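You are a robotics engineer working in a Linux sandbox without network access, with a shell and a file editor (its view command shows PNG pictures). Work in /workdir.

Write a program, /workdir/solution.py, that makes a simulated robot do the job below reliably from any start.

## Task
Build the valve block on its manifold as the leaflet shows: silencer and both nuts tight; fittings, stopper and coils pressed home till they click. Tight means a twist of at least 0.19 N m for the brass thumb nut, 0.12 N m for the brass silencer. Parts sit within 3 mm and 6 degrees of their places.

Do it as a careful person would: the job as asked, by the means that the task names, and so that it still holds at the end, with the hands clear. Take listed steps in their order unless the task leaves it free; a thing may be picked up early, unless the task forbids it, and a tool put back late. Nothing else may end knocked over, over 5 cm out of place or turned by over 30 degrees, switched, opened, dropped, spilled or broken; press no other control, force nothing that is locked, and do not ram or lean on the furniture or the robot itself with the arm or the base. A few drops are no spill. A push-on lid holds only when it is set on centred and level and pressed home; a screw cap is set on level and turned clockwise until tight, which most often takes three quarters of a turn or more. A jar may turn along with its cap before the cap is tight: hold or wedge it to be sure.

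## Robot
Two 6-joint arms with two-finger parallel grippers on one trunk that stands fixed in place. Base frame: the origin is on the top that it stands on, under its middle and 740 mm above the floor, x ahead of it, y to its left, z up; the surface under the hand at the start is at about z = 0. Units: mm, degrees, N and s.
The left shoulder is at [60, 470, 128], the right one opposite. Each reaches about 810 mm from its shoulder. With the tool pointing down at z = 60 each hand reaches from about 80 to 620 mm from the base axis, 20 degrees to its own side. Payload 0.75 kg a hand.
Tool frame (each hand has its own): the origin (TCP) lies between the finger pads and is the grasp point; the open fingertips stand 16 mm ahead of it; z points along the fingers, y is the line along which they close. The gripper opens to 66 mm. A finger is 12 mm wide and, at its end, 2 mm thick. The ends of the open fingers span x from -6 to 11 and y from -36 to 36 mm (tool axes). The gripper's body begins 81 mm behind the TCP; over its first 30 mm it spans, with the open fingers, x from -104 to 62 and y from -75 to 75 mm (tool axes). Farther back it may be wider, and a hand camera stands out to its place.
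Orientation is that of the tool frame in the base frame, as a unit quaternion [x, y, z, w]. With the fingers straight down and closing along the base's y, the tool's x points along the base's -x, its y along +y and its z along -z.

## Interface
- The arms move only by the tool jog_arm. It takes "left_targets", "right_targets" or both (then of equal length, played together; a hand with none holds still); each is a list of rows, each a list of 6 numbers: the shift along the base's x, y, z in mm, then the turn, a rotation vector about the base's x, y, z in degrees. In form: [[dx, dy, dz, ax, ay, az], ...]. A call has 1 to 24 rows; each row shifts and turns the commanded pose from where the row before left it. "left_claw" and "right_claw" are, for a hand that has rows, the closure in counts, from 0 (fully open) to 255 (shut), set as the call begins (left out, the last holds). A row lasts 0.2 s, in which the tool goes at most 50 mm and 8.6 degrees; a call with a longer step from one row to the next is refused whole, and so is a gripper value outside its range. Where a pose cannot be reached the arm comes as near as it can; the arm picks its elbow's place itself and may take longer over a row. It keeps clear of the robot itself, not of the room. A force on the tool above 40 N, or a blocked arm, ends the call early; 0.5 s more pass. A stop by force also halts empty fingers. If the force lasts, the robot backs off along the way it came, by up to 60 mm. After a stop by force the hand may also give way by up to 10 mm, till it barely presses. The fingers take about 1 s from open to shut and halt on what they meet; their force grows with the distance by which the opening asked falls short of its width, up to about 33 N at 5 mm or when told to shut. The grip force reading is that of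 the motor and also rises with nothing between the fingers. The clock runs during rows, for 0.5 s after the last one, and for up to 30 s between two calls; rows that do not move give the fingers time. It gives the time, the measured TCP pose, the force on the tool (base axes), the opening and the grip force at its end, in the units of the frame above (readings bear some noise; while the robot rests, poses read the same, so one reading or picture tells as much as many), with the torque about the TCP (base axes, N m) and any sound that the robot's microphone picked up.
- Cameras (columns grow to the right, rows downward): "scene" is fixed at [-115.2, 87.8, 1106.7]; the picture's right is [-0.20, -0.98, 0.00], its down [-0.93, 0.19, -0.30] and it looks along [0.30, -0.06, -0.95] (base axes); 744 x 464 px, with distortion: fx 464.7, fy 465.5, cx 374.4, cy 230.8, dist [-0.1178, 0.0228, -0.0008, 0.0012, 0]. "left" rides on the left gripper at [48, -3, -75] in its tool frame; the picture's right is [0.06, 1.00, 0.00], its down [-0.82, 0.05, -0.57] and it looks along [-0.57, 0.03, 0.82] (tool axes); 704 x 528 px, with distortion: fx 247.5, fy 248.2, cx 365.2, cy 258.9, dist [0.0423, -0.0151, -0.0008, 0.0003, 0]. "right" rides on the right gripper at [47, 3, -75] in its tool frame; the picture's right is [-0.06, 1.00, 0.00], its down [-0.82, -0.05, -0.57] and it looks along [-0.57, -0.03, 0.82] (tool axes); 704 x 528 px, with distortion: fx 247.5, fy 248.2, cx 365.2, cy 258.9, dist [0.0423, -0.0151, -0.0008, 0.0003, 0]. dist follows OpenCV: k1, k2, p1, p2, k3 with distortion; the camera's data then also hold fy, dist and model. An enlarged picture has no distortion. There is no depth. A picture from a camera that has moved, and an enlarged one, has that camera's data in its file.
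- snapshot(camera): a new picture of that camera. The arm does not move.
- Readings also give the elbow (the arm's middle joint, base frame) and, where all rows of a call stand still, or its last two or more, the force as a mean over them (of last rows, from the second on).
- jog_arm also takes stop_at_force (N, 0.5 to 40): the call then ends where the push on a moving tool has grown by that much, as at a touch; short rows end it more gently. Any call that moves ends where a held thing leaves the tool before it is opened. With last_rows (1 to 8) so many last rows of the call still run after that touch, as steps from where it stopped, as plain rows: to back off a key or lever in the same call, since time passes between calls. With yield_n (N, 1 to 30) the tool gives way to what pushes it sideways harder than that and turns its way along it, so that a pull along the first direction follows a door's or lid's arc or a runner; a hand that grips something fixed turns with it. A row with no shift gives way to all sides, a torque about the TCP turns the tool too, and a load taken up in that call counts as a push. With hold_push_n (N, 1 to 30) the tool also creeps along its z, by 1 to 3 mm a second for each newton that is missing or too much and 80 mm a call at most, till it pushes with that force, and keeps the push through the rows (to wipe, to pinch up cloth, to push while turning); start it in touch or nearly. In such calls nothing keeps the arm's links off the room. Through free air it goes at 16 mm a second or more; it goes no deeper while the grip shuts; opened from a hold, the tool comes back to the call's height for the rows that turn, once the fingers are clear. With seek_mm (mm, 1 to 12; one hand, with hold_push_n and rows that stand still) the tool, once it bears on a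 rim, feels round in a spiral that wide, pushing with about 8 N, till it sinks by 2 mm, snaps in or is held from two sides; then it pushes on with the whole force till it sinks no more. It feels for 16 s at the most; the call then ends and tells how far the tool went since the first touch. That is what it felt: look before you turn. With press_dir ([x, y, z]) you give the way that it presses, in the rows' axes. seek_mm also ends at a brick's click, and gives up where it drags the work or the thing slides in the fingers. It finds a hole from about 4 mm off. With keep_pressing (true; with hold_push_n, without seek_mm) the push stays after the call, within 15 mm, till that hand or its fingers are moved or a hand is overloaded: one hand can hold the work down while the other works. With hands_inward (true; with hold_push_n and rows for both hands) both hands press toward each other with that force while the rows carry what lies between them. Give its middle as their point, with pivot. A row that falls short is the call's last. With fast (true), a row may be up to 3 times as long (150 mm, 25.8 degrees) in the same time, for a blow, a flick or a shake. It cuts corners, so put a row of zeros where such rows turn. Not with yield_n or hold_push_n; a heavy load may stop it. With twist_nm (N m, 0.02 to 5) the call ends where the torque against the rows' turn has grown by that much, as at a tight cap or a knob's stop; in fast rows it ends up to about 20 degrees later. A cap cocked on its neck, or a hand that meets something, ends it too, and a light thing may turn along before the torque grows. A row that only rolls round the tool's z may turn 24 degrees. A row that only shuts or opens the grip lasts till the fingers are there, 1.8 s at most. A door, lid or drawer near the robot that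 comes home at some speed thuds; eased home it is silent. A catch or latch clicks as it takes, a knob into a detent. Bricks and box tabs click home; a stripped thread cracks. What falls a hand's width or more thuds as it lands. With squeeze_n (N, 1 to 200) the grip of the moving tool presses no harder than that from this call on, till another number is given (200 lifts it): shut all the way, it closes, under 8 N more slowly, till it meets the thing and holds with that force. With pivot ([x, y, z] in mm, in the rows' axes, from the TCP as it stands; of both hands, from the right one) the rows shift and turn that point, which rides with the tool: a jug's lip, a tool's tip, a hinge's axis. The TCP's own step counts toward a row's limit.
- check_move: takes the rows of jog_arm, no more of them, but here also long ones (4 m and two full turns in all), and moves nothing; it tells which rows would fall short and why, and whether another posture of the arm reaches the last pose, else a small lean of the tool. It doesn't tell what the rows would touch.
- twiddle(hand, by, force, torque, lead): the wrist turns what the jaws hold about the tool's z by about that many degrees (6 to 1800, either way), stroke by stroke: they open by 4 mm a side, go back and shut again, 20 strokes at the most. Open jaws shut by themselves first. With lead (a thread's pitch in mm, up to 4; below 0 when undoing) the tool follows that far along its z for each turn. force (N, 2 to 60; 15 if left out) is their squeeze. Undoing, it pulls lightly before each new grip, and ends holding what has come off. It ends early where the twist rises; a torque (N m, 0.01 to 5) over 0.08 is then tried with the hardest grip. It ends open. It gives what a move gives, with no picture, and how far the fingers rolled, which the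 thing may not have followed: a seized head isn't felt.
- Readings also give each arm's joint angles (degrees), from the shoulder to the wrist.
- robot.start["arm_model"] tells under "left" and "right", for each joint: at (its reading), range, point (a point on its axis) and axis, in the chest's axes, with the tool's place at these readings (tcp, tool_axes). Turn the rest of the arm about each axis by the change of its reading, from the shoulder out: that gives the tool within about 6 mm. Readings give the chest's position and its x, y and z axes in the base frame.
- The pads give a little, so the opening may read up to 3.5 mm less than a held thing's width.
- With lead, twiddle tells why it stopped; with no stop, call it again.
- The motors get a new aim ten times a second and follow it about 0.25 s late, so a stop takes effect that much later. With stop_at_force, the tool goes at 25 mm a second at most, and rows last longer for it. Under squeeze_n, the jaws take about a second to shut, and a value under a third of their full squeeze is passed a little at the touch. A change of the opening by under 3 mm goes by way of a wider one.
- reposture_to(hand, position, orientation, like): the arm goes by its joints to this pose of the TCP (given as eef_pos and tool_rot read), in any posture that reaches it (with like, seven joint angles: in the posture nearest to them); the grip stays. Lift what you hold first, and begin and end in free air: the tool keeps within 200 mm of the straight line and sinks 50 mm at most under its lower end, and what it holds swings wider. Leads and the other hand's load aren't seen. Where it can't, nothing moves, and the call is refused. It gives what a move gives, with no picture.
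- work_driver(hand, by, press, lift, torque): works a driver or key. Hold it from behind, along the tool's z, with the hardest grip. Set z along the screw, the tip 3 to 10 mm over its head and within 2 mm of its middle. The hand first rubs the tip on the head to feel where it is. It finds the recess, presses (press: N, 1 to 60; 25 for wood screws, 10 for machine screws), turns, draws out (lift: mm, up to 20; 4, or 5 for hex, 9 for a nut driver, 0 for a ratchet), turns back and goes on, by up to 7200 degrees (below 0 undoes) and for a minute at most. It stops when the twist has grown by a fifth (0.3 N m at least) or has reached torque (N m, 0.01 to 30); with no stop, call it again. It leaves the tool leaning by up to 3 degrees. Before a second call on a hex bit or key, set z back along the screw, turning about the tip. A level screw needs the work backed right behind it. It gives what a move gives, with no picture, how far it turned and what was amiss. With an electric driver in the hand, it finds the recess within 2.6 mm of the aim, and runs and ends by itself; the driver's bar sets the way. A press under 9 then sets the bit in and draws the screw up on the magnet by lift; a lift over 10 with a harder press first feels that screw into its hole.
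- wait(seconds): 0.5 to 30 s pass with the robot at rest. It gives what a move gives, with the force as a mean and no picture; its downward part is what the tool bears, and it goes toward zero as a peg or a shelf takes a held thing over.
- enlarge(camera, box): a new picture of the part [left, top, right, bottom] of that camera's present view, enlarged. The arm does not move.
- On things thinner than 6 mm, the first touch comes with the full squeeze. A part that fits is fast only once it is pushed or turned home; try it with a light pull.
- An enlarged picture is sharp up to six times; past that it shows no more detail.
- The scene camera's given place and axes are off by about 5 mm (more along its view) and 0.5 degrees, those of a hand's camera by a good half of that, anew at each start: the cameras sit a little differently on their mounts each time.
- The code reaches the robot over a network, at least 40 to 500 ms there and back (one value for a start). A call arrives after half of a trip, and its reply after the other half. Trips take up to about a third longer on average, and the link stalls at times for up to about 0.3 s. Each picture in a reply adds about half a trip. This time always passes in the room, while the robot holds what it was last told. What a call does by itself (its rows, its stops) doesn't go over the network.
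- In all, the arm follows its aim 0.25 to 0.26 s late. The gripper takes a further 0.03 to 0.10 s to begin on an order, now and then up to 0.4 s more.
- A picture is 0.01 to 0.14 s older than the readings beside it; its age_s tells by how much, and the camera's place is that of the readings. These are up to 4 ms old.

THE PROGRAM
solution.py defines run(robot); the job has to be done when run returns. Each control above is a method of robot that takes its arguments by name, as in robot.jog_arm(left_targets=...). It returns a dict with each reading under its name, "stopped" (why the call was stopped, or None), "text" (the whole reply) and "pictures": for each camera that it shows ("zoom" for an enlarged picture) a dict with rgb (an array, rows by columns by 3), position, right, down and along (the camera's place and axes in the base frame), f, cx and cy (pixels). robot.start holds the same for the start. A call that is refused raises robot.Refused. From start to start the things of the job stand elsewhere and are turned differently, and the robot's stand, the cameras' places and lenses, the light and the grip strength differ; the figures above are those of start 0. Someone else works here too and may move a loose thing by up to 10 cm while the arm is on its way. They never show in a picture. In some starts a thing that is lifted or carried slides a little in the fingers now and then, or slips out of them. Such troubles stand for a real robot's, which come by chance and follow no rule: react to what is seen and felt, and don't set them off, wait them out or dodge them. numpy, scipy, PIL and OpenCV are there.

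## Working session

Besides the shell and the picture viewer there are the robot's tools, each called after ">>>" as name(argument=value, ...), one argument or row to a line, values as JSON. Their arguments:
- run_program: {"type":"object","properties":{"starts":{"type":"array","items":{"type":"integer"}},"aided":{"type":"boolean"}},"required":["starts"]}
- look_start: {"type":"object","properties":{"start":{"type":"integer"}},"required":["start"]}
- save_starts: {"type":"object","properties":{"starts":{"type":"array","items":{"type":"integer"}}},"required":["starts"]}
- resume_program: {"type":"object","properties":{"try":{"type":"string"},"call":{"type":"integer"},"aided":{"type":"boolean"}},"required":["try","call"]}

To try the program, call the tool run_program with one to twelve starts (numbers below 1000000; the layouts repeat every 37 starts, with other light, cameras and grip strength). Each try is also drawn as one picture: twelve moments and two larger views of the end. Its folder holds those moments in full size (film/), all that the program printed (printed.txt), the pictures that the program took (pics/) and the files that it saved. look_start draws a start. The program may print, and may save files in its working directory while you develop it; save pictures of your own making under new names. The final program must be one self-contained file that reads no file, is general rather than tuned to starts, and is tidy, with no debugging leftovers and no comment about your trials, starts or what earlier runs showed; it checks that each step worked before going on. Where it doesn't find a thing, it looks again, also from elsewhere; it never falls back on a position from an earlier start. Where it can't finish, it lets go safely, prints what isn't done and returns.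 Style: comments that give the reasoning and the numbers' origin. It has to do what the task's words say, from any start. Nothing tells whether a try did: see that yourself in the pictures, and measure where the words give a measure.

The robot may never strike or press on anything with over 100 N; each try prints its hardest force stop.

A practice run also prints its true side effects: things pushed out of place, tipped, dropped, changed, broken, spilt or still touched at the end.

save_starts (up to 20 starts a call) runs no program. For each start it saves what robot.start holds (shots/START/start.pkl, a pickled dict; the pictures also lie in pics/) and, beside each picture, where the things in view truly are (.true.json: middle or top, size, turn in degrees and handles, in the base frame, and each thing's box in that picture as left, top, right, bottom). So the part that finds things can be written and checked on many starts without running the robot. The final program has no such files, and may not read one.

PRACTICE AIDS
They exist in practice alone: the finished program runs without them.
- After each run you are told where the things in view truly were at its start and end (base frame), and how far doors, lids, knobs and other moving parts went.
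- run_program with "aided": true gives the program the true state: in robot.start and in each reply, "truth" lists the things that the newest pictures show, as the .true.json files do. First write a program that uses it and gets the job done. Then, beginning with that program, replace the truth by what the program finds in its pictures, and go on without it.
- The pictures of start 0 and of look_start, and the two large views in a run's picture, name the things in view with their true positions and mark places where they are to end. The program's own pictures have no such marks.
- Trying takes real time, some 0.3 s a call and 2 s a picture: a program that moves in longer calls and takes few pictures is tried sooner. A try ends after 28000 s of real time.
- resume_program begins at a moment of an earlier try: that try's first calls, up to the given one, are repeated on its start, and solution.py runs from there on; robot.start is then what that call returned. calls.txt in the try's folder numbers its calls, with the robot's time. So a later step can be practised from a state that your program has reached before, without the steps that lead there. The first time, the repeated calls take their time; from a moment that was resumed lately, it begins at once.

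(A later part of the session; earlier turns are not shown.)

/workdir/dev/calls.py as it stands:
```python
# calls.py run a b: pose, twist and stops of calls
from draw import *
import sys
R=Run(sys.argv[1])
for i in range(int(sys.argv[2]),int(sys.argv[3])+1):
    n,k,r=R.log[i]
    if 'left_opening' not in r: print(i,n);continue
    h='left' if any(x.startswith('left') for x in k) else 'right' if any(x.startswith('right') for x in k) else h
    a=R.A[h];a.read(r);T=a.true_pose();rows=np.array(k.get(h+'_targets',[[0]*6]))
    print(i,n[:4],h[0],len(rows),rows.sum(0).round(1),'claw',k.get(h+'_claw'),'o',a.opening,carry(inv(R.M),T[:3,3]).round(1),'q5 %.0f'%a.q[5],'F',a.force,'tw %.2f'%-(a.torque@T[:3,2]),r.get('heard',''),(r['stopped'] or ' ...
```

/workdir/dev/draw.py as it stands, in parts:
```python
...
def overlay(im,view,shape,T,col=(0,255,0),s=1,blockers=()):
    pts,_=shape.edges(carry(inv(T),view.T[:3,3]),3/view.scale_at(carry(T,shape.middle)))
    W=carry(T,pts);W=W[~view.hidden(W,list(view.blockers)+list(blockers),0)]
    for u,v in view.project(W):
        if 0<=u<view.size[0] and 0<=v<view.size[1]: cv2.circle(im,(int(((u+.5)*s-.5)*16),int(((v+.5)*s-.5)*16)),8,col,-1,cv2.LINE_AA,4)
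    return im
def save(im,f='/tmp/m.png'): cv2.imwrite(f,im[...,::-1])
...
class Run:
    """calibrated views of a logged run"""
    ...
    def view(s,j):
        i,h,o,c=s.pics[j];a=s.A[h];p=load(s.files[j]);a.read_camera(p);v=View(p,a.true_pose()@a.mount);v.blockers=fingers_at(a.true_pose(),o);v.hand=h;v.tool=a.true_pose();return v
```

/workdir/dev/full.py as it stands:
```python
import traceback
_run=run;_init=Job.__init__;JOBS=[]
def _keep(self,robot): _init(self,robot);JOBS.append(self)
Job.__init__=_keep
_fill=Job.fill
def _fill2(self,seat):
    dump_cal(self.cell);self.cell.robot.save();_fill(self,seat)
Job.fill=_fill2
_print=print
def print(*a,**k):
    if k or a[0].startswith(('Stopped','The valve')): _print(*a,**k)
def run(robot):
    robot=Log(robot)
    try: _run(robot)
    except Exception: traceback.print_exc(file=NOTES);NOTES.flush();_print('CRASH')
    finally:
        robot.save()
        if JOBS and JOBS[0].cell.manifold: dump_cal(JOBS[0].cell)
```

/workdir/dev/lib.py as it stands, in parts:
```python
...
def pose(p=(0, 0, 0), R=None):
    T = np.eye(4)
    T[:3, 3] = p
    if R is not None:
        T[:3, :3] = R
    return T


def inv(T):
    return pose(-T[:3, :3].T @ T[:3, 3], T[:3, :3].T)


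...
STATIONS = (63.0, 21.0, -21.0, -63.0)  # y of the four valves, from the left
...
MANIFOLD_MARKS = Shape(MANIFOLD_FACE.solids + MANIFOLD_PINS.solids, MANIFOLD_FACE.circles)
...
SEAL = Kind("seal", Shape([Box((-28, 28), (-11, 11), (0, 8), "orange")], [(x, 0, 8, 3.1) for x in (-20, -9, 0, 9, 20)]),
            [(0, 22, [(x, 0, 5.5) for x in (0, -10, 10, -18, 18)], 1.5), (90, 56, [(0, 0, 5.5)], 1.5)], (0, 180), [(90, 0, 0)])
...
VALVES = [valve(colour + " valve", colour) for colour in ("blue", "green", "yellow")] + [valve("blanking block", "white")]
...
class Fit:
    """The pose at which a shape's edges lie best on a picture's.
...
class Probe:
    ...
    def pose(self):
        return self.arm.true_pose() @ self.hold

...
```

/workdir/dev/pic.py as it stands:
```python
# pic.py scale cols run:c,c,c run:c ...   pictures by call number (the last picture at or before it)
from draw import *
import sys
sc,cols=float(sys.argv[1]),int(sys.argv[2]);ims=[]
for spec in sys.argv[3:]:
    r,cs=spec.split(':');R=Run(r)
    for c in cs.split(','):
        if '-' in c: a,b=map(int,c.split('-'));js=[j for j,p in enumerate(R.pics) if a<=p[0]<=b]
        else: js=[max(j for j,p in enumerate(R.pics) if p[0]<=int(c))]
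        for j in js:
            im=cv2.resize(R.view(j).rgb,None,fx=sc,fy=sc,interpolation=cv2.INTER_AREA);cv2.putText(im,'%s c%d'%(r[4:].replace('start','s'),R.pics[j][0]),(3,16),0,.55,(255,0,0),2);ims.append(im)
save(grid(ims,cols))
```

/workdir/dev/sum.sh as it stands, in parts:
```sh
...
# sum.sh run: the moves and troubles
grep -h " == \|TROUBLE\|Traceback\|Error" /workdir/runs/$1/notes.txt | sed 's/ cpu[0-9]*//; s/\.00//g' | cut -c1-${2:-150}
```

View /tmp/m.png

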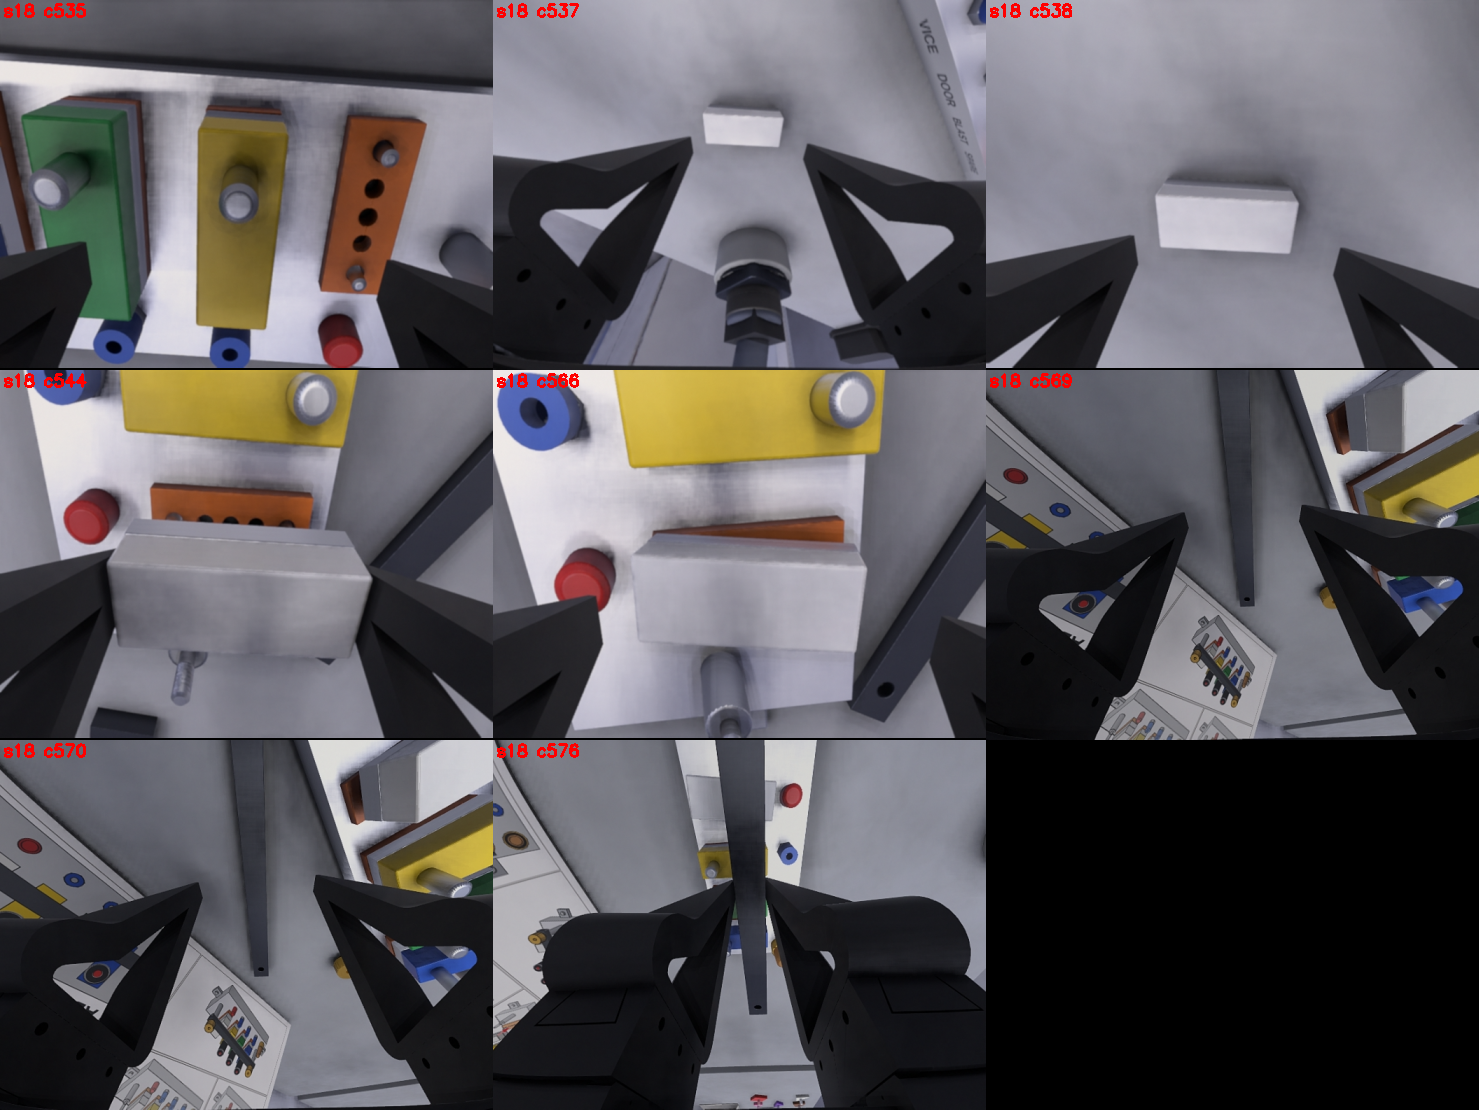

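```bash
cd /workdir; sed -n 271,520p runs/017_start5/notes.txt | grep -v "  try" | sed 's/ cpu[0-9]*//' | cut -c1-210 | head -150
```

```text
c501 t922 == blanking block blanking block @(258.0 287.1 -4.2 h126 t1) left lean 0.00 w 22 cost 24.63 @(230.0 -30.0 0.0 h-60 t0)
c505 t931 pinpoint blanking block 0.89 0.94 @(262.6 280.5 -1.2 h127 t1) [-7.96  0.12  2.94  0.13  0.32  0.37]
c508 t938 gripped blanking block [ 1.1  -0.02  0.26] 21.20 23.50
c509 t940 TROUBLE the blanking block slipped out of the fingers
c515 t950 blob white [291. 300.  15.] 29.89 blanking block
c515 t950 == blanking block blanking block @(284.1 301.5 -3.7 h128 t1) left lean 0.00 w 22 cost 24.66 @(230.0 -30.0 0.0 h-60 t0)
c518 t955 pinpoint blanking block 0.60 0.67 @(284.4 299.1 -6.0 h128 t1) [-2.06  1.26 -2.26  0.06  0.03 -0.11]
c518 t955 blob white [285. 299.   8.] 14.46 blanking block
c518 t955 TROUBLE the blanking block does not lie as it seemed to
c521 t962 == blanking block blanking block @(306.6 315.0 6.6 h-142 t90) left lean 55.00 w 56 cost 54.29 @(170.0 -150.0 0.0 h150 t0)
c524 t968 pinpoint blanking block 0.59 0.71 @(307.3 315.6 4.9 h-142 t91) [ 0.51  0.78 -1.94  0.61 -0.44 -0.05]
c524 t968 blob white [296. 307.   5.] 14.46 blanking block
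c527 t976 gripped blanking block [ 1.39  1.74 -3.29] 55.20 24.30
c530 t984 in hand blanking block 0.73 0.71 [-0.06  0.13 -0.89 -0.28  3.7   0.39] 55.20
c531 t984 blob black [ 195. -123.   15.] 8.68 None
c535 t992 set down blanking block [ -1.32   4.56 -10.65   1.13  -0.21  -0.42]
c539 t998 == blanking block blanking block @(168.2 -145.2 0.0 h150 t0) right lean 0.00 w 56 cost 4.73 home
c544 t1009 pinpoint blanking block 0.66 0.91 @(170.3 -140.6 -0.4 h150 t0) [ 0.55 -5.01 -0.36  0.   -0.03  0.25]
c544 t1009 blob white [ 170. -141.   14.] 14.46 blanking block
c547 t1017 gripped blanking block [ 0.32 -1.15  0.62] 55.70 23.30
c550 t1022 in hand blanking block 0.62 0.67 [-1.36 -0.13  0.73  0.28  0.57  0.21] 55.70
c550 t1022 sight 0.79 113 [-0.22  0.36 -1.03  0.2   0.28  0.04]
c552 t1027 centred [ 0.59  0.64 10.29 -0.06 -0.26  0.06]
c574 t1061 felt False [ 1.19 -0.    7.48  1.34  0.06 -0.36] tool [ 0.01 -1.19 -0.01] 20 [0.8 1.  7.6] [-0.9 -0.7  0.6  0.6  7.5] [-0.5 -0.5 -0.4 -0.5  7.5] [-0.4  1.  -0.4  0.1  7.5] [ 0.9 -0.7  0.1 -0.1  7.3] 
c578 t1066 in hand blanking block 0.62 0.72 [  2.18  -0.82  -3.89  -0.2  -21.78  -0.28] 55.70
c580 t1069 in hand blanking block 0.87 0.63 [ 0.24 -0.47 -0.47 -0.36  0.02 -0.01] 55.70
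c580 t1069 sight 0.91 136 [-0.47  0.29 -1.27  0.19  0.33 -0.  ]
c582 t1074 centred [ 0.57  1.22 14.64  0.36 -0.56  0.05]
c604 t1108 felt False [  1.92   5.11  16.75 -22.25 -17.88  12.9 ] tool [-3.6  -3.24 -2.52] 20 [ 0.8  1.4 14.1] [-0.3  0.1  0.9  3.4 13.1] [ 0.2 -0.  -1.1  1.8 13.7] [ 0.9 -1.1 -1.1  1.9 13.9] [ 0.8 -1.  -1.4  2
c608 t1114 in hand blanking block 0.85 0.88 [-0.03  0.85  0.64 -1.59  0.11 -0.72] 55.70
c608 t1114 sight 0.90 134 [-0.41  0.46 -1.25  0.18  0.32  0.01]
c610 t1120 centred [0.61 0.01 9.18 0.43 0.12 0.07]
c632 t1153 felt False [ 0.94 -1.7   9.93  6.33  7.12 -5.36] tool [ 1.59 -1.06  0.31] 20 [0.8 0.3 9. ] [-0.6 -0.3  0.7  0.2  8.9] [-0.7 -0.3 -0.5  0.1  9. ] [ 0.5 -1.  -0.2 -0.   8.8] [ 0.6 -1.3  0.  -0.1  8.8] 
c636 t1158 in hand blanking block 0.90 0.86 [-0.84  0.51  1.06  0.4  -0.25  0.26] 55.70
c636 t1158 sight 0.93 134 [-0.39  0.31 -1.24  0.15  0.33 -0.01]
c638 t1163 centred [ 0.36  0.05 11.75  0.48 -0.12 -0.17]
c660 t1196 felt False [ 3.17  0.57  7.5  -0.67 -0.69  0.66] tool [-0.49 -3.18 -0.08] 20 [ 0.1 -0.4  7.3] [-0.2  1.   0.3  0.6  7.4] [-0.9 -0.2 -0.4 -0.   7. ] [ 1.1 -0.3 -0.3  0.1  6.8] [ 1.1 -0.5  0.2  0.2  6.
c662 t1199 TROUBLE the blanking block did not go in
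c665 t1206 in hand blanking block 0.91 0.91 [-0.27  0.19  0.65  0.5  -0.03  0.12] 55.70
c667 t1206 blob black [364.  -8.  15.] 8.84 None
c671 t1215 set down blanking block [ 1.32 -1.9  -2.02 -0.61 -0.1  -0.31]
c675 t1221 == blanking block blanking block @(231.7 -122.0 0.0 h-30 t0) right lean 0.00 w 56 cost 5.67 home
c677 t1223 blob black [ 280. -123.   15.] 8.57 None
c678 t1223 pinpoint blanking block 0.47 0.87 @(232.3 -122.1 -0.7 h-31 t0) [ 0.66  0.18 -0.73  0.22  0.04 -0.84]
c678 t1223 blob white [ 232. -122.   13.] 14.46 blanking block
c681 t1231 gripped blanking block [-0.61 -1.67 -0.38] 55.70 24.30
c685 t1241 in hand blanking block 0.54 0.60 [-0.91 -0.23  0.5   0.43  1.1   0.13] 55.70
c685 t1241 sight 0.92 52 [-0.21  0.17 -0.94 -0.05  0.25  0.08]
c687 t1246 centred [ 0.44  0.76  9.91  0.47  0.12 -0.15]
c709 t1280 felt False [ 0.09  0.23  7.43  0.7   1.15 -4.68] tool [ 0.24  0.08 -0.  ] 20 [0.  0.3 7.5] [-0.4 -1.1 -0.6 -1.6  7.5] [-0.6  0.9 -0.5 -0.4  7.2] [-0.2  1.1  0.2  0.7  7.7] [ 0.8 -0.7  0.4  0.7  7.7] 
c713 t1285 in hand blanking block 0.55 0.61 [ 0.25 -0.02 -0.28  0.55 -2.59 -0.09] 55.70
c713 t1285 sight 0.85 61 [-0.23  0.23 -1.14 -0.01  0.25  0.05]
c715 t1290 centred [ 0.39  0.02 10.87 -0.06  0.25 -0.11]
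c737 t1323 felt False [ 1.2  -2.06  9.42 -4.31 -3.28  0.56] tool [-2.08  1.14  0.19] 20 [0.7 0.3 7.8] [-0.9 -0.1 -0.4 -0.7  7.8] [0.1 1.7 0.1 1.3 7.9] [-1.7 -0.5 -1.  -0.2  7.9] [ 1.5 -0.7  0.1 -0.2  7.6] [ 1.3
c741 t1328 in hand blanking block 0.62 0.65 [ 0.18 -0.15 -0.48 -0.08 -0.22 -0.05] 55.70
c741 t1328 sight 0.89 56 [-0.08  0.35 -1.04 -0.02  0.25  0.08]
c745 t1338 centred [ 0.89  0.13 11.94 -0.1  -0.43 -0.17]
c767 t1371 felt False [ 1.71  1.05 11.24 -5.95 -7.57  1.03] tool [1.   1.73 0.16] 20 [1.7 0.4 8.2] [-0.7 -0.1 -0.4 -0.8  8.2] [ 0.1  1.6 -0.4  0.3  8.2] [ 0.9  0.8 -0.2  0.6  8.2] [1.2 0.9 0.8 1.3 8.4] [ 0.3 -1
c771 t1376 in hand blanking block 0.61 0.61 [-0.01  0.02 -0.11  0.34 -1.01  0.04] 55.70
c771 t1376 sight 0.92 62 [-0.13  0.1  -1.13 -0.03  0.27  0.11]
c773 t1381 centred [ 0.47  0.41 11.2  -0.03 -0.37  0.05]
c795 t1415 felt False [-1.13  1.6  10.23 -4.4  -5.35  1.99] tool [ 1.65 -1.03 -0.17] 20 [1.2 0.9 8.5] [-1.1 -0.6 -0.9 -0.7  8.2] [ 0.1  1.6 -0.1  0.6  8.3] [ 0.9 -1.7 -0.4 -1.5  8.2] [ 1.4  0.3  1.3 -0.2  8.7] 
c799 t1420 in hand blanking block 0.62 0.62 [ 0.04 -0.02 -0.06  0.05 -0.21  0.01] 55.70
c799 t1420 sight 0.87 60 [-0.13  0.42 -1.37 -0.04  0.27  0.08]
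c801 t1425 centred [ 1.07  0.34 12.83  0.13 -0.59 -0.02]
c823 t1459 felt False [-1.4   1.05 10.14 -3.04 -3.89  0.76] tool [ 1.09 -1.36 -0.12] 20 [1.5 0.6 8.8] [-0.8 -0.3 -0.5 -0.8  8.7] [-0.   1.7  0.5  0.6  8.8] [-1.   0.3  0.   0.5  8.6] [-1.4 -0.1 -2.6 -1.1  8.3] 
c825 t1462 TROUBLE the blanking block did not go in
c829 t1473 in hand blanking block 0.56 0.77 [ -2.81   0.01  -2.23   0.59 -19.8   -0.2 ] 55.70
c833 t1484 in hand blanking block 0.59 0.87 [ 4.85 -0.77 -1.95 -0.04  2.33  0.02] 55.70
c838 t1492 set down blanking block [ 4.2   4.38  3.93  0.39 -0.39 -0.62]
c842 t1498 == blanking block blanking block @(234.0 -115.6 0.0 h150 t0) right lean 0.00 w 22 cost 8.33 home
c845 t1502 pinpoint blanking block 0.76 0.91 @(236.0 -114.8 -3.3 h150 t0) [-1.35 -1.69 -3.27  0.09  0.11 -0.26]
c848 t1509 gripped blanking block [-0.7  -1.16 -0.61] 21.10 23.90
c852 t1519 in hand blanking block 0.62 0.81 [-0.39 -0.27 -0.03  0.19 -9.78 -0.24] 21.10
c854 t1522 in hand blanking block 0.77 0.79 [ 0.01 -0.11  0.02  0.04  0.01 -0.01] 21.10
c854 t1522 sight 0.84 87 [-0.03  0.07 -1.49  0.03  0.14 -0.03]
c858 t1532 centred [ 0.21 -0.39 11.36 -0.54  0.01  0.1 ]
c880 t1565 felt False [ 2.94  3.7   4.1  -3.29 -2.06  0.07] tool [-2.93  3.66 -0.63] 20 [ 0.3 -0.1  9. ] [0.2 1.3 1.3 1.5 8.1] [-1.6 -0.5 -0.2 -0.6  8. ] [-0.8  0.8 -0.4  0.8  7.2] [-1.3 -0.4 -2.  -1.6  6.9] [ 
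c884 t1570 in hand blanking block 0.81 0.82 [ 0.17 -0.12 -3.16 -0.07 -0.33 -0.14] 21.50
c884 t1570 sight 0.83 87 [-0.24 -0.17 -1.37  0.1   0.14 -0.04]
c888 t1580 centred [ 0.92  0.72 13.9   0.04 -0.44 -0.06]
c910 t1614 felt False [-2.88  1.44  6.88 -1.82 -1.74 -0.6 ] tool [2.85 1.44 0.39] 20 [0.5 0.8 8.1] [-0.8 -1.3 -0.2 -0.9  7.8] [-0.6  1.5  1.   1.5  7.1] [-1.1  0.1 -1.1 -0.   7.1] [ 1.4 -0.5 -0.1  0.3  6.9] [ 1
c914 t1619 in hand blanking block 0.86 0.86 [ 0.22 -0.04 -1.02 -0.22  0.07  0.3 ] 21.60
c914 t1619 sight 0.82 87 [-0.13 -0.06 -1.38  0.11  0.09 -0.03]
c917 t1626 centred [ 0.89  0.66 11.04  0.29 -0.27  0.06]
c939 t1660 felt False [ 0.38 -1.27  6.96 -2.8  -2.61  0.94] tool [-0.34 -1.28  0.02] 20 [1.3 1.5 8.2] [-1.  -0.8  1.   0.7  8.2] [-1.1 -0.7 -1.  -1.5  8.2] [0.3 1.8 1.7 1.8 7.5] [-1.2 -0.1 -1.6 -0.7  8.1] [-0.2
c943 t1665 in hand blanking block 0.89 0.89 [ 0.01 -0.04 -0.59 -0.05 -0.05 -0.22] 21.50
c943 t1665 sight 0.83 87 [-0.16  0.   -1.33  0.11  0.16 -0.05]
c946 t1672 centred [ 0.14  0.5  11.34  0.31 -0.24  0.2 ]
c968 t1706 felt False [-1.03 -4.14  7.   -3.13 -2.25  1.99] tool [ 1.18 -4.08  0.42] 20 [-0.1  0.1  8. ] [-0.6 -0.9 -0.8 -1.5  8. ] [-0.3  1.   0.5  0.1  7.3] [-1.   0.4 -0.6  0.5  6.8] [0.6 1.3 0.  1.3 6.5] [ 
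c970 t1709 TROUBLE the blanking block did not go in
c973 t1716 in hand blanking block 0.96 0.96 [-0.03 -0.13 -0.34  0.28 -0.05  0.18] 21.50
c978 t1725 set down blanking block [ 0.08 -0.91 -1.02 -0.39  0.41  0.03]
c982 t1731 == blanking block blanking block @(230.1 -151.7 0.0 h60 t0) right lean 0.00 w 22 cost 8.66 home
c985 t1733 pinpoint blanking block 0.73 0.91 @(229.5 -152.8 -1.4 h60 t0) [-1.32 -0.06 -1.36  0.12 -0.23 -0.29]
c985 t1733 blob white [ 230. -153.   13.] 14.46 blanking block
c988 t1740 gripped blanking block [-0.87  0.62  0.92] 21.40 23.80
c992 t1749 in hand blanking block 0.64 0.63 [-2.13 -0.55 -0.37 -0.14  3.05 -0.25] 21.40
c992 t1749 sight 0.98 132 [-0.19  0.23 -1.05  0.11  0.45  0.04]
c996 t1759 centred [ 0.64 -0.31 11.25 -0.63 -0.12  0.17]
c1018 t1793 felt False [ 0.86 -0.77  9.77  3.34  4.33 -0.74] tool [ 0.85  0.77 -0.16] 20 [ 0.5 -0.8  9.1] [-0.7  1.2  0.7 -0.8  9.2] [-1.1  1.   0.5 -0.4  9.3] [-0.6  0.7  0.4 -0.1  9.5] [-1.   0.4 -1.9 -0.5 10
c1022 t1798 in hand blanking block 0.60 0.60 [ 1.08  0.06 -0.65  0.07 -0.31 -0.14] 21.40
c1022 t1798 sight 0.99 130 [-0.31  0.31 -1.19  0.05  0.52  0.04]
c1026 t1808 centred [ 1.91  0.8  11.86  0.41 -0.2   0.11]
c1048 t1841 felt False [-2.32 -0.45 10.1   3.07  4.3  -2.07] tool [-2.29  0.52  0.27] 20 [2.2 1.3 8.9] [-0.6 -0.6  0.6 -0.3  9.1] [-0.8  0.3  0.4 -0.5  9.1] [-0.7  0.6  0.3 -0.2  9.2] [-0.9  0.6  0.1  0.   9.3]
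c1052 t1846 in hand blanking block 0.63 0.63 [-0.11  0.05 -0.07 -0.54  1.77  0.03] 21.40
c1052 t1846 sight 0.99 132 [-0.22  0.17 -1.36  0.08  0.43  0.07]
c1056 t1856 centred [ 1.13  1.05 11.68  0.15 -0.16  0.02]
c1078 t1889 felt False [ 0.3   0.28  8.99 -0.53  0.07  0.13] tool [ 0.3  -0.28 -0.02] 20 [1.4 0.9 9.2] [-0.5 -0.3 -0.  -0.5  9.2] [-0.6  0.9  0.1  0.4  9.3] [-1.3 -0.1  0.1  0.4  9.2] [-1.3 -0.2 -1.  -0.7  9.3]
c1082 t1895 in hand blanking block 0.65 0.64 [-0.03  0.02 -0.11 -0.02  0.17 -0.04] 21.40
c1082 t1895 sight 0.99 134 [-0.25  0.32 -1.39  0.03  0.54  0.07]
c1084 t1900 centred [ 1.27  0.45 12.87  0.03 -0.78  0.  ]
c1106 t1933 felt False [ 0.17 -2.78  8.97 -1.9  -0.76 -0.97] tool [0.19 2.78 0.04] 20 [1.6 0.9 8.9] [-0.5 -0.5 -0.1 -0.9  9.2] [-0.1  1.6  1.2  1.   9.1] [-1.1  0.1  1.   0.9  9.1] [-1.3 -0.1 -2.7 -1.5  9.4] [-
c1110 t1938 in hand blanking block 0.66 0.66 [-0.02  0.01 -0.2   0.05 -0.18  0.01] 21.40
c1110 t1938 sight 0.99 138 [-0.13  0.22 -1.4   0.04  0.49  0.09]
c1114 t1948 centred [ 0.76  0.58 12.29 -0.31 -0.67 -0.01]
c1136 t1982 felt False [ 0.46  0.83  8.21 -0.98 -1.43 -0.49] tool [ 0.46 -0.83 -0.03] 20 [0.6 0.6 8.7] [-0.6 -0.4 -0.7 -1.   9.2] [-0.3  1.5  0.6  1.   9.2] [-1.7  0.   0.6  0.9  9.1] [-1.7 -0.  -2.4 -0.5  9.2]
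c1138 t1985 TROUBLE the blanking block did not go in
c1141 t1994 in hand blanking block 0.66 0.66 [ 0.08 -0.32 -0.1   0.5  -1.36  0.5 ] 21.40
c1146 t2002 set down blanking block [ 0.3  -0.53 -0.52 -0.86  0.01  0.18]
c1150 t2008 == blanking block blanking block @(230.3 -150.6 0.0 h60 t0) right lean 0.00 w 56 cost 15.54 home
c1153 t2013 pinpoint blanking block 0.47 0.90 @(229.3 -151.7 -0.8 h60 t0) [-1.42  0.34 -0.83  0.16  0.05  0.45]
c1153 t2013 blob white [ 229. -152.   13.] 14.46 blanking block
c1156 t2020 gripped blanking block [-0.23 -0.46  0.07] 55.60 23.70
c1159 t2026 in hand blanking block 0.60 0.80 [ -6.65  -0.76   1.14  -0.2  -23.99  -0.28] 55.60
c1161 t2030 in hand blanking block 0.84 0.88 [ 0.75 -0.59 -1.19 -0.52  0.12 -0.21] 55.60
c1161 t2030 sight 0.84 133 [-0.4   0.2  -1.14  0.22  0.31  0.01]
c1163 t2035 centred [ 0.5   0.52 10.84  0.26 -0.13 -0.09]
c1165 t2038 felt True [-0.75  0.01  3.5  -0.3   0.57 -0.19] tool [-0.02  0.75 -0.01] 0 [0.  0.1 6.2]
c1166 t2039 sunk [ 0.01 -0.94  2.23 -0.47  0.53 -0.1 ]
c1166 t2039 pressed [ 0.01 -0.94  2.23 -0.47  0.53 -0.1 ] 
c1171 t2045 sight 0.85 118 [-0.58  0.07 -1.34  0.29  0.31  0.01]
c1171 t2045 height blanking block 0.80 354 [ 0.65  1.77 -1.96  0.42  0.53 -5.08]
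c1171 t2045 == strap strap @(491.8 161.6 -0.9 h-178 t0) left lean 0.00 w 18 cost 23.80 @(230.0 -30.0 0.0 h180 t0)
c1175 t2056 pinpoint strap 0.95 0.50 @(493.7 161.1 1.0 h-178 t0) [-1.87  0.55  1.94 -0.07  0.    0.3 ]
c1175 t2056 blob dark [494. 161.   6.] 14.46 None
c1178 t2063 gripped strap [ 0.84  0.69 -0.88] 17.70 24.10
c1181 t2069 in hand strap 0.99 0.99 [-1.02  0.06  2.37  0.01  0.37  0.01] 17.70
c1186 t2078 set down strap [ 2.06  0.52 -0.39  0.08 -0.48  0.25]
c1190 t2084 == strap strap @(232.0 -29.4 0.0 h180 t0) right lean 0.00 w 18 cost 3.77 home
c1195 t2096 pinpoint strap 0.92 0.48 @(230.8 -31.1 1.9 h-180 t0) [ 1.24  1.7   1.94 -0.01  0.    0.19]
c1195 t2096 blob dark [231. -31.   7.] 14.46 None
c1198 t2103 gripped strap [0.85 0.16 0.27] 17.50 24.20
c1200 t2107 TROUBLE the strap slipped out of the fingers
c1206 t2116 blob dark [233. -35.  15.] 113.60 strap
c1207 t2116 blob black [355. -16.  15.] 5.73 None
c1207 t2116 == strap strap @(230.3 -33.4 0.4 h-180 t0) right lean 0.00 w 18 cost 3.80 home
c1210 t2122 pinpoint strap 0.91 0.45 @(230.8 -35.3 2.2 h-180 t0) [-0.5   1.86  1.88  0.    0.    0.07]
c1210 t2122 blob dark [231. -35.   7.] 14.46 None
c1213 t2129 gripped strap [0.41 0.78 0.56] 17.80 23.70
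```

```bash
cd /workdir/dev; python3 pic.py 0.53 4 017_start5:505,515,518,524,530,544,550,578,678,685,845,852,985,992,1153,1171
```

```text
(no output)
```

View /tmp/m.png

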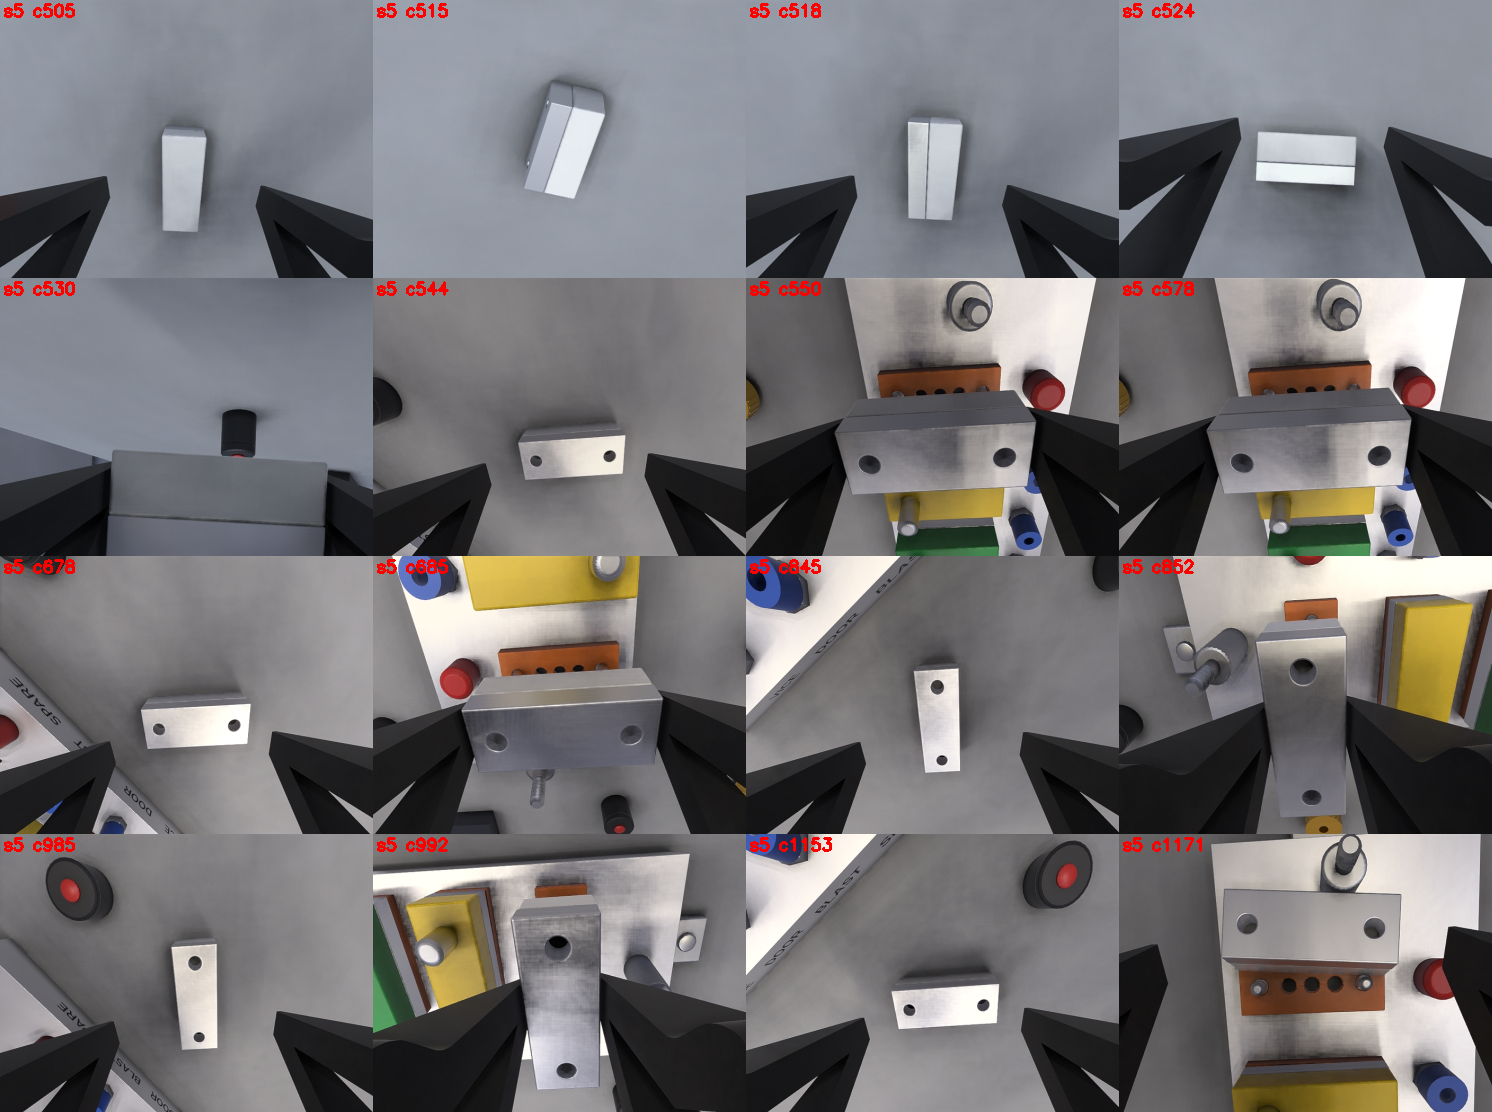

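```bash
cd /workdir/dev; python3 calls.py 017_start5 506 512 | cut -c1-200; python3 calls.py 017_start5 1197 1202| cut -c1-200; sed -n 484,540p ../runs/017_start5/notes.txt | grep -v "  try" | sed 's/ cpu[0-9]*//' | cut -c1-420 | head -34; grep -h twists ../runs/017_start{18,31,5}/notes.txt | head -3 | cut -c1-400
```

```text
506 jog_ l 5 [  4.6  -6.4 -31.6  -0.4  -0.2   0.3] claw 108 o 37.9 [-98.  399.2  12.9] q5 6 F [ 2.  -1.2  0.1] tw -0.01  
507 jog_ l 5 [ -0.2   0.2 -10.1   0.    0.    0. ] claw 108 o 37.9 [-99.4 400.2   2.5] q5 5 F [-1.   0.4 -1.4] tw -0.03  
508 jog_ l 1 [0. 0. 0. 0. 0. 0.] claw 255 o 21.2 [-99.  400.1   2.6] q5 5 F [ 0.8 -0.3  0. ] tw 0.02  
509 jog_ l 6 [-0.2  0.7 44.9  0.1 -0.  -0.1] claw 255 o 0.2 [-99.8 400.6  47.3] q5 5 F [-2.9  1.8 -2.4] tw 0.04  
510 jog_ l 1 [0. 0. 0. 0. 0. 0.] claw 223 o 7.7 [-99.9 400.7  47.4] q5 5 F [-2.9  2.5 -2.1] tw 0.05  
511 jog_ l 6 [-1.   0.7 44.9  0.1  0.1  0.1] claw 223 o 7.7 [-100.   400.9   91.3] q5 6 F [-1.   1.9 -2.3] tw -0.00  
512 jog_ l 1 [0. 0. 0. 0. 0. 0.] claw 0 o 65.8 [-100.   401.    91.5] q5 6 F [-1.6  1.1 -1.1] tw -0.02  
1197 jog_ r 5 [  0.2   0.3 -10.    0.   -0.   -0. ] claw 124 o 33.7 [-134.7   87.4   -6.3] q5 -21 F [-0.5 -2.3  0.1] tw 0.01  
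1198 jog_ r 1 [0. 0. 0. 0. 0. 0.] claw 255 o 17.5 [-134.5   87.7   -6.3] q5 -21 F [0.5 0.3 0. ] tw -0.03  
1199 jog_ r 6 [-0.6 -1.4 44.8 -0.  -0.1  0.3] claw 255 o 0.2 [-134.4   86.7   35.7] q5 -21 F [-1.3 -0.6  0.2] tw -0.08  stopped in row 6 (right hand): the held thing left the tool;
1200 wait r 1 [0 0 0 0 0 0] claw None o 0.2 [-134.4   86.7   35.7] q5 -21 F [-0.3 -0.4  0. ] tw -0.06  
1201 jog_ r 1 [0. 0. 0. 0. 0. 0.] claw 223 o 8.1 [-134.    86.7   35.7] q5 -21 F [0.9 0.8 0.6] tw 0.04  
1202 jog_ r 6 [-0.3 -1.1 45.1  0.  -0.1  0.2] claw 223 o 8.1 [-133.4   86.5   77.4] q5 -21 F [ 1.4  2.9 -1.3] tw -0.01  
c1229 t2156 == left nut thumb nut @(483.2 -176.7 -0.4 h0 t0) right lean 0.00 w 26 cost 2.29 home
c1232 t2160 pinpoint thumb nut 0.93 0.97 @(482.6 -177.5 -2.4 h-0 t0) [-0.56 -0.77 -2.02 -0.03  0.04  0.  ]
c1235 t2167 gripped thumb nut [ 0.27  1.02 -0.7 ] 24.60 23.70
c1238 t2173 in hand thumb nut 0.95 0.95 [-0.77 -0.58 -0.28  0.12  0.03  0.02] 24.60
c1238 t2173 sight 0.98 59 [-0.35 -0.1  -0.82  0.22  0.2  -0.06]
c1242 t2182 centred [ 0.08 -0.91 15.17 -0.42  0.25 -0.73]
c1247 t2190 felt True [-0.3   0.09  8.14  0.1   0.67 -0.98] tool [0.07 0.31 0.01] 3 [-0.1 -1.3 15.3] [-0.3  0.8  0.2  0.6 12.9] [-0.8 -0.4 -0.2 -0.4  9.9] [-1.   0.8 -0.3  0.1  8.1]
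c1248 t2191 pressed [ 0.1   0.4   6.56  0.2   0.58 -0.99] 
c1253 t2197 sight 1.00 59 [-0.4   0.07 -1.04  0.1   0.06 -0.07]
c1253 t2197 height left nut 0.85 124 [ 0.56 -0.48  6.44 -0.39 -0.1  -0.  ]
c1256 t2206 sight 0.74 156 [-0.69  0.23 -1.07 -0.34  0.04  0.05]
c1256 t2206 height left nut 0.90 135 [ 0.66 -0.52  6.54  0.25  0.11  0.  ]
c1326 t2337 twists right 328 0.09 [-0.49  0.61 -2.28] [ 0.    0.   -0.04 -0.01 -0.06 -0.03  0.   -0.02  0.02 -0.02 -0.04 -0.   -0.03  0.05  0.02  0.01 -0.04  0.01  0.01  0.01  0.04 -0.02 -0.01 -0.01  0.02  0.03  0.04  0.01 -0.01 -0.02  0.03  0.01  0.01
  0.01  0.02  0.01  0.02  0.07  0.04  0.04  0.02  0.03  0.44  0.18]
c1329 t2341 sight 1.00 60 [-0.88  0.08 -0.46  0.02  0.05  0.02]
c1329 t2341 height left nut 0.88 139 [ 0.38 -0.03  0.12  0.28  0.1  -0.  ]
c1329 t2341 == right nut thumb nut @(502.4 -280.3 -0.2 h-0 t0) right lean 0.00 w 26 cost 1.67 home
c1332 t2347 pinpoint thumb nut 0.88 0.97 @(502.2 -280.1 -2.4 h-0 t0) [-0.12  0.24 -2.21 -0.02  0.03  0.  ]
c1335 t2354 gripped thumb nut [ 0.04 -1.47 -0.07] 25.00 23.90
c1338 t2359 in hand thumb nut 0.91 0.91 [-1.04 -0.56  0.21 -0.   -0.04 -0.  ] 25.00
c1338 t2359 sight 0.85 146 [ 0.02 -0.04 -0.71  0.37  0.11  0.01]
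c1340 t2364 centred [ 0.52 -0.02 15.32 -0.05 -0.04 -0.42]
c1343 t2369 felt True [ 0.09  0.17  8.91 -0.38  0.44 -0.73] tool [-0.19  0.06 -0.  ] 1 [ 1.2  0.3 12.5] [-0.8 -0.3  0.1  0.2  8.9]
c1344 t2370 pressed [ 0.21  0.14  7.46 -0.46  0.56 -0.75] 
c1349 t2377 sight 0.81 144 [ 0.   -0.06 -0.74  0.4   0.07  0.02]
c1349 t2377 height right nut 0.92 131 [ 0.18 -0.15  6.75 -1.06 -0.05  0.  ]
c1352 t2385 sight 0.99 68 [-0.15  0.28 -0.7   0.03  0.06  0.08]
c1352 t2385 height right nut 0.88 135 [ 0.33 -0.09  6.05  0.2   0.11 -0.  ]
c1421 t2516 TROUBLE the right wrist was stopped: stopped in row 4 (right hand): the held thing left the tool; the commanded pose is now the measured one
c1426 t2526 sight 0.90 69 [-0.35  0.38 -0.75  0.03  0.06  0.08]
c1426 t2526 height right nut 0.88 144 [ 0.43 -0.14  0.2  -0.08 -0.14  0.  ]
c1433 t2539 TROUBLE the right wrist was stopped: stopped in row 4 (right hand): the held thing left the tool; the commanded pose is now the measured one
c1439 t2552 sight 0.96 67 [-0.09  0.54 -0.7   0.03  0.06  0.07]
c1439 t2552 height right nut 0.88 145 [ 0.4  -0.14  0.07 -0.07 -0.07  0.  ]
c195 t310 cpu27 twists left 52 0.11 [ 0.04 -0.43 -0.61] [ 0.   -0.02 -0.05  0.11 -0.01  0.07  0.08 -0.02  0.02  0.03  0.02  0.06  0.03  0.05  0.02  0.07  0.05  0.02  0.07 -0.03  0.02  0.25  0.39]
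c207 t339 cpu31 twists left 56 0.12 [ 3.47 -0.87 -1.14] [ 0.   -0.05 -0.02  0.    0.04  0.03  0.05  0.06  0.04  0.04  0.    0.01 -0.   -0.01  0.   -0.02  0.    0.05 -0.02 -0.    0.22  0.34]
c194 t336 cpu27 twists left 52 0.11 [ 0.48 -0.68 -2.96] [ 0.    0.01 -0.    0.06  0.01  0.02  0.    0.02 -0.02  0.04  0.03  0.01  0.02 -0.04  0.01  0.04 -0.01  0.04  0.    0.02  0.06  0.17  0.23]
```

```bash
cd /workdir/dev; python3 calls.py 017_start5 1318 1325 | cut -c1-170; echo; python3 calls.py 017_start5 1414 1422| cut -c1-170; echo;  python3 calls.py 017_start5 1428 1433| cut -c1-170; python3 pic.py 0.7 3 017_start5:1253,1256,1329,1352,1426,1439
```

```text
1318 jog_ r 4 [  0.    0.    0.   -1.9   0.6 -54.6] claw 255 o 24.6 [-12.5 100.9  69.6] q5 -0 F [6.7 8.8 5.4] tw 0.13  
1319 jog_ r 4 [  0.    0.    0.   -1.9   0.6 -54.6] claw 255 o 24.5 [-12.5 100.5  69.5] q5 55 F [-1.9 -2.5  0.4] tw 0.11  
1320 jog_ r 4 [  0.    0.    0.   -1.9   0.6 -54.6] claw 255 o 24.6 [-13.3 101.4  69.8] q5 109 F [-2.8 -4.3 -0.5] tw 0.12  
1321 jog_ r 4 [  0.    0.    0.   -1.9   0.6 -54.6] claw 255 o 21.4 [-10.3 109.2  70.2] q5 163 F [ 3.1  5.2 -1.2] tw 0.53  
1322 jog_ r 1 [0. 0. 0. 0. 0. 0.] claw 124 o 34.5 [-12.1 100.7  68.5] q5 164 F [4.3 6.4 1.1] tw 0.09  
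1323 jog_ r 16 [  0.    0.    0.   11.3  -3.4 327.8] claw 124 o 33.5 [-12.7  98.1  70.3] q5 -164 F [ -7.8 -10.9  -2.1] tw -0.09  
1324 jog_ r 1 [0. 0. 0. 0. 0. 0.] claw 255 o 25.0 [-13.9  99.6  70.4] q5 -164 F [-2.5 -1.6  1.5] tw -0.04  
1325 jog_ r 4 [  0.    0.    0.   -1.9   0.6 -54.6] claw 255 o 25.5 [-12.3 100.5  69.1] q5 -110 F [6.  9.8 5.5] tw 0.28  

1414 jog_ r 4 [  0.    0.    0.   -1.8   0.8 -54.6] claw 255 o 22.4 [-15.3 -91.3  68. ] q5 109 F [-1.2  3.5 -3.5] tw 0.23  
1415 jog_ r 4 [  0.    0.    0.   -1.8   0.8 -54.6] claw 255 o 4.9 [ -4.2 -85.4  71.8] q5 164 F [ 14.9  16.8 -10.7] tw 0.24  
1416 jog_ r 1 [0. 0. 0. 0. 0. 0.] claw 124 o 34.0 [ -9.4 -98.1  69.7] q5 164 F [4.9 3.9 0.3] tw 0.08  
1417 jog_ r 16 [  0.    0.    0.   11.1  -4.6 327.8] claw 124 o 34.0 [-10.2 -99.6  68.6] q5 -163 F [4.3 3.6 0.3] tw -0.12  
1418 jog_ r 1 [0. 0. 0. 0. 0. 0.] claw 255 o 24.8 [-11.  -98.4  68.6] q5 -163 F [ 2.1  3.  -0.1] tw -0.09  
1419 jog_ r 4 [  0.    0.    0.   -1.8   0.8 -54.6] claw 255 o 19.0 [  -2.3 -105.    69.4] q5 -110 F [ 5.8 -0.5  0.1] tw 0.24  
1420 jog_ r 4 [  0.    0.    0.   -1.8   0.8 -54.6] claw 255 o 0.0 [  -7.5 -116.9   69.7] q5 -58 F [-2.8 -1.7 -0.6] tw -0.11  stopped in row 4 (right hand): the held thin
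1421 wait r 1 [0 0 0 0 0 0] claw None o 0.0 [  -7.5 -116.9   69.7] q5 -58 F [-1.7 -2.  -0.6] tw -0.05  
1422 jog_ r 1 [0. 0. 0. 0. 0. 0.] claw 224 o 8.1 [  -7.  -116.6   69.8] q5 -58 F [ 1.3 -0.3  0.5] tw 0.08  

1428 jog_ r 5 [  0.1  -0.  -10.   -0.1   0.   -0.1] claw 124 o 33.8 [-11.9 -99.5  69.1] q5 -164 F [2.6 2.7 0.8] tw 0.02  
1429 jog_ r 1 [0. 0. 0. 0. 0. 0.] claw 255 o 24.4 [-12.1 -99.   69.1] q5 -164 F [1.9 2.6 0.8] tw -0.06  
1430 jog_ r 4 [  0.    0.    0.   -1.8   0.8 -54.6] claw 255 o 23.8 [  -6.8 -102.4   69.6] q5 -110 F [ 5.2  0.6 -0.2] tw 0.33  
1431 jog_ r 4 [  0.    0.    0.   -1.8   0.8 -54.6] claw 255 o 12.1 [ -10.  -114.2   69.7] q5 -56 F [-2.7 -9.6  8.6] tw 0.33  
1432 jog_ r 4 [  0.    0.    0.   -1.8   0.8 -54.6] claw 255 o 0.1 [ -19.5 -115.5   70.2] q5 -12 F [0.4 0.4 0.3] tw -0.07  stopped in row 4 (right hand): the held thing l
1433 wait r 1 [0 0 0 0 0 0] claw None o 0.1 [ -19.5 -115.5   70.2] q5 -12 F [ 0.9 -0.3  1.6] tw -0.08  
```

View /tmp/m.png

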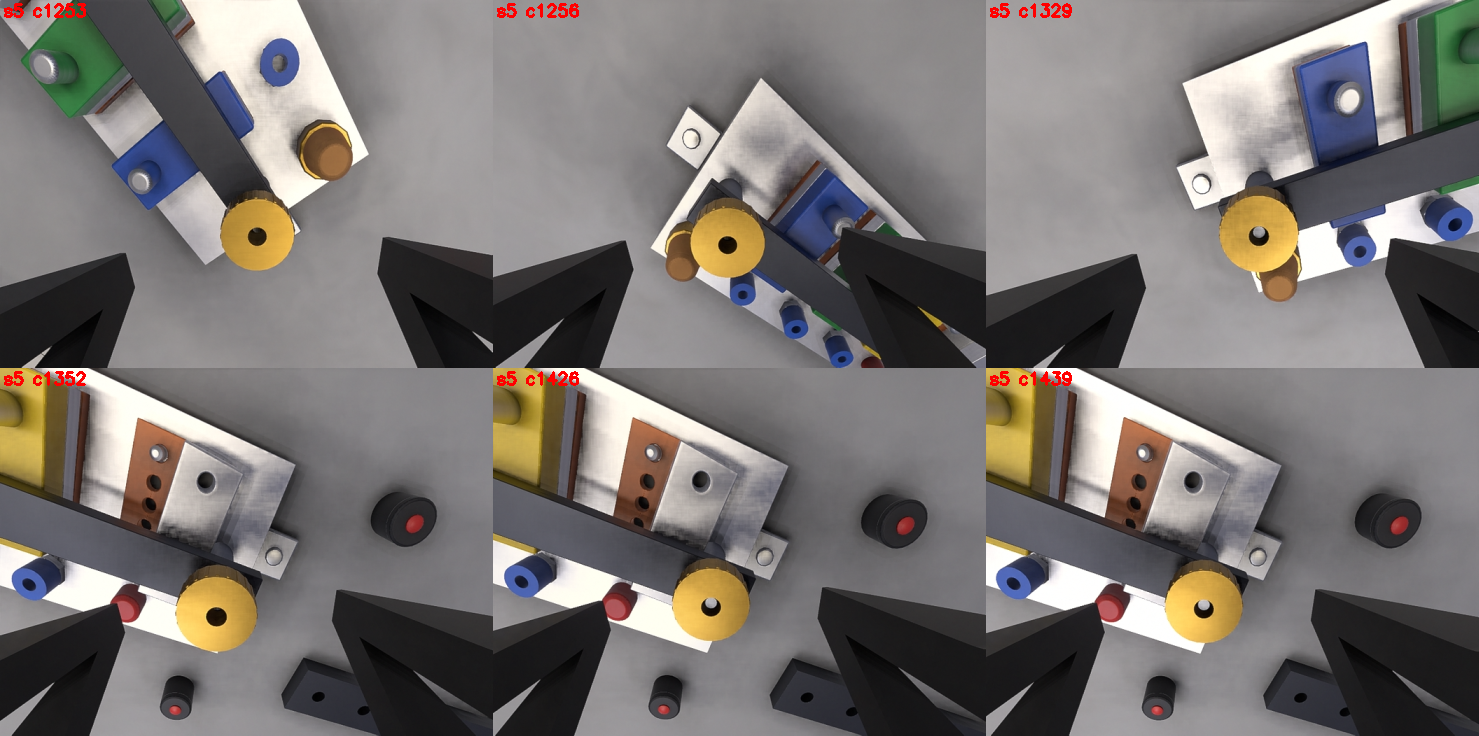

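```bash
cd /workdir; python3 tools/build.py dev/full.py >/dev/null; cat tools/build.py; cd dev; cat > e29.py <<'E'
from draw import *
R=Run('017_start18')
def at(R,c): return R.view(max(j for j,p in enumerate(R.pics) if p[0]<=c))
ims=[]
for c,k in ((535,2),(515,1)):
    v=at(R,c);S=R.M@pose((0,STATIONS[k],8))
    bl=[(s,R.M@pose((0,y,z))) for y,kk in zip(STATIONS,VALVES) for sh,z in ((SEAL.shape,0),(kk.shape,8)) for s in sh.solids if z==0 or y>=STATIONS[k]]
    f=Fit(v,MANIFOLD_MARKS,R.M,(1.5,1.5,1.5,.3,.3,.3),bl,inv(R.M)@S);M=f.T
    im=cv2.resize(v.rgb,None,fx=2,fy=2,interpolation=cv2.INTER_CUBIC)
    overlay(im,v,MANIFOLD_MARKS,M,(0,255,255),2,bl)
    for kk in range(k+1): overlay(im,v,VALVES[kk].shape,M@pose((0,STATIONS[kk],8)),(255,0,0),2)
    overlay(im,v,SEAL.shape,M@pose((0,STATIONS[k+1],0)),(0,0,255),2)
    ims.append(im)
save(ims[0])
E
python3 e29.py
```

```text
import glob,sys,re
src=''.join(open(f).read() for f in sorted(glob.glob('/workdir/src/*.py')))
open('/workdir/dev/lib.py','w').write(src)
if len(sys.argv)>1 and sys.argv[1]=='final':
    out=''.join(l for l in src.splitlines(True) if not l.rstrip().endswith('# note') and not re.match(r'\s*(self\.)?(cell\.)?note\(',l))
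    compile(out,'s','exec');open('/workdir/solution.py','w').write(out)
elif len(sys.argv)>1: open('/workdir/solution.py','w').write(src+'\n\n'+open('/workdir/dev/devtools.py').read()+'\n\n'+open(sys.argv[1]).read())
```

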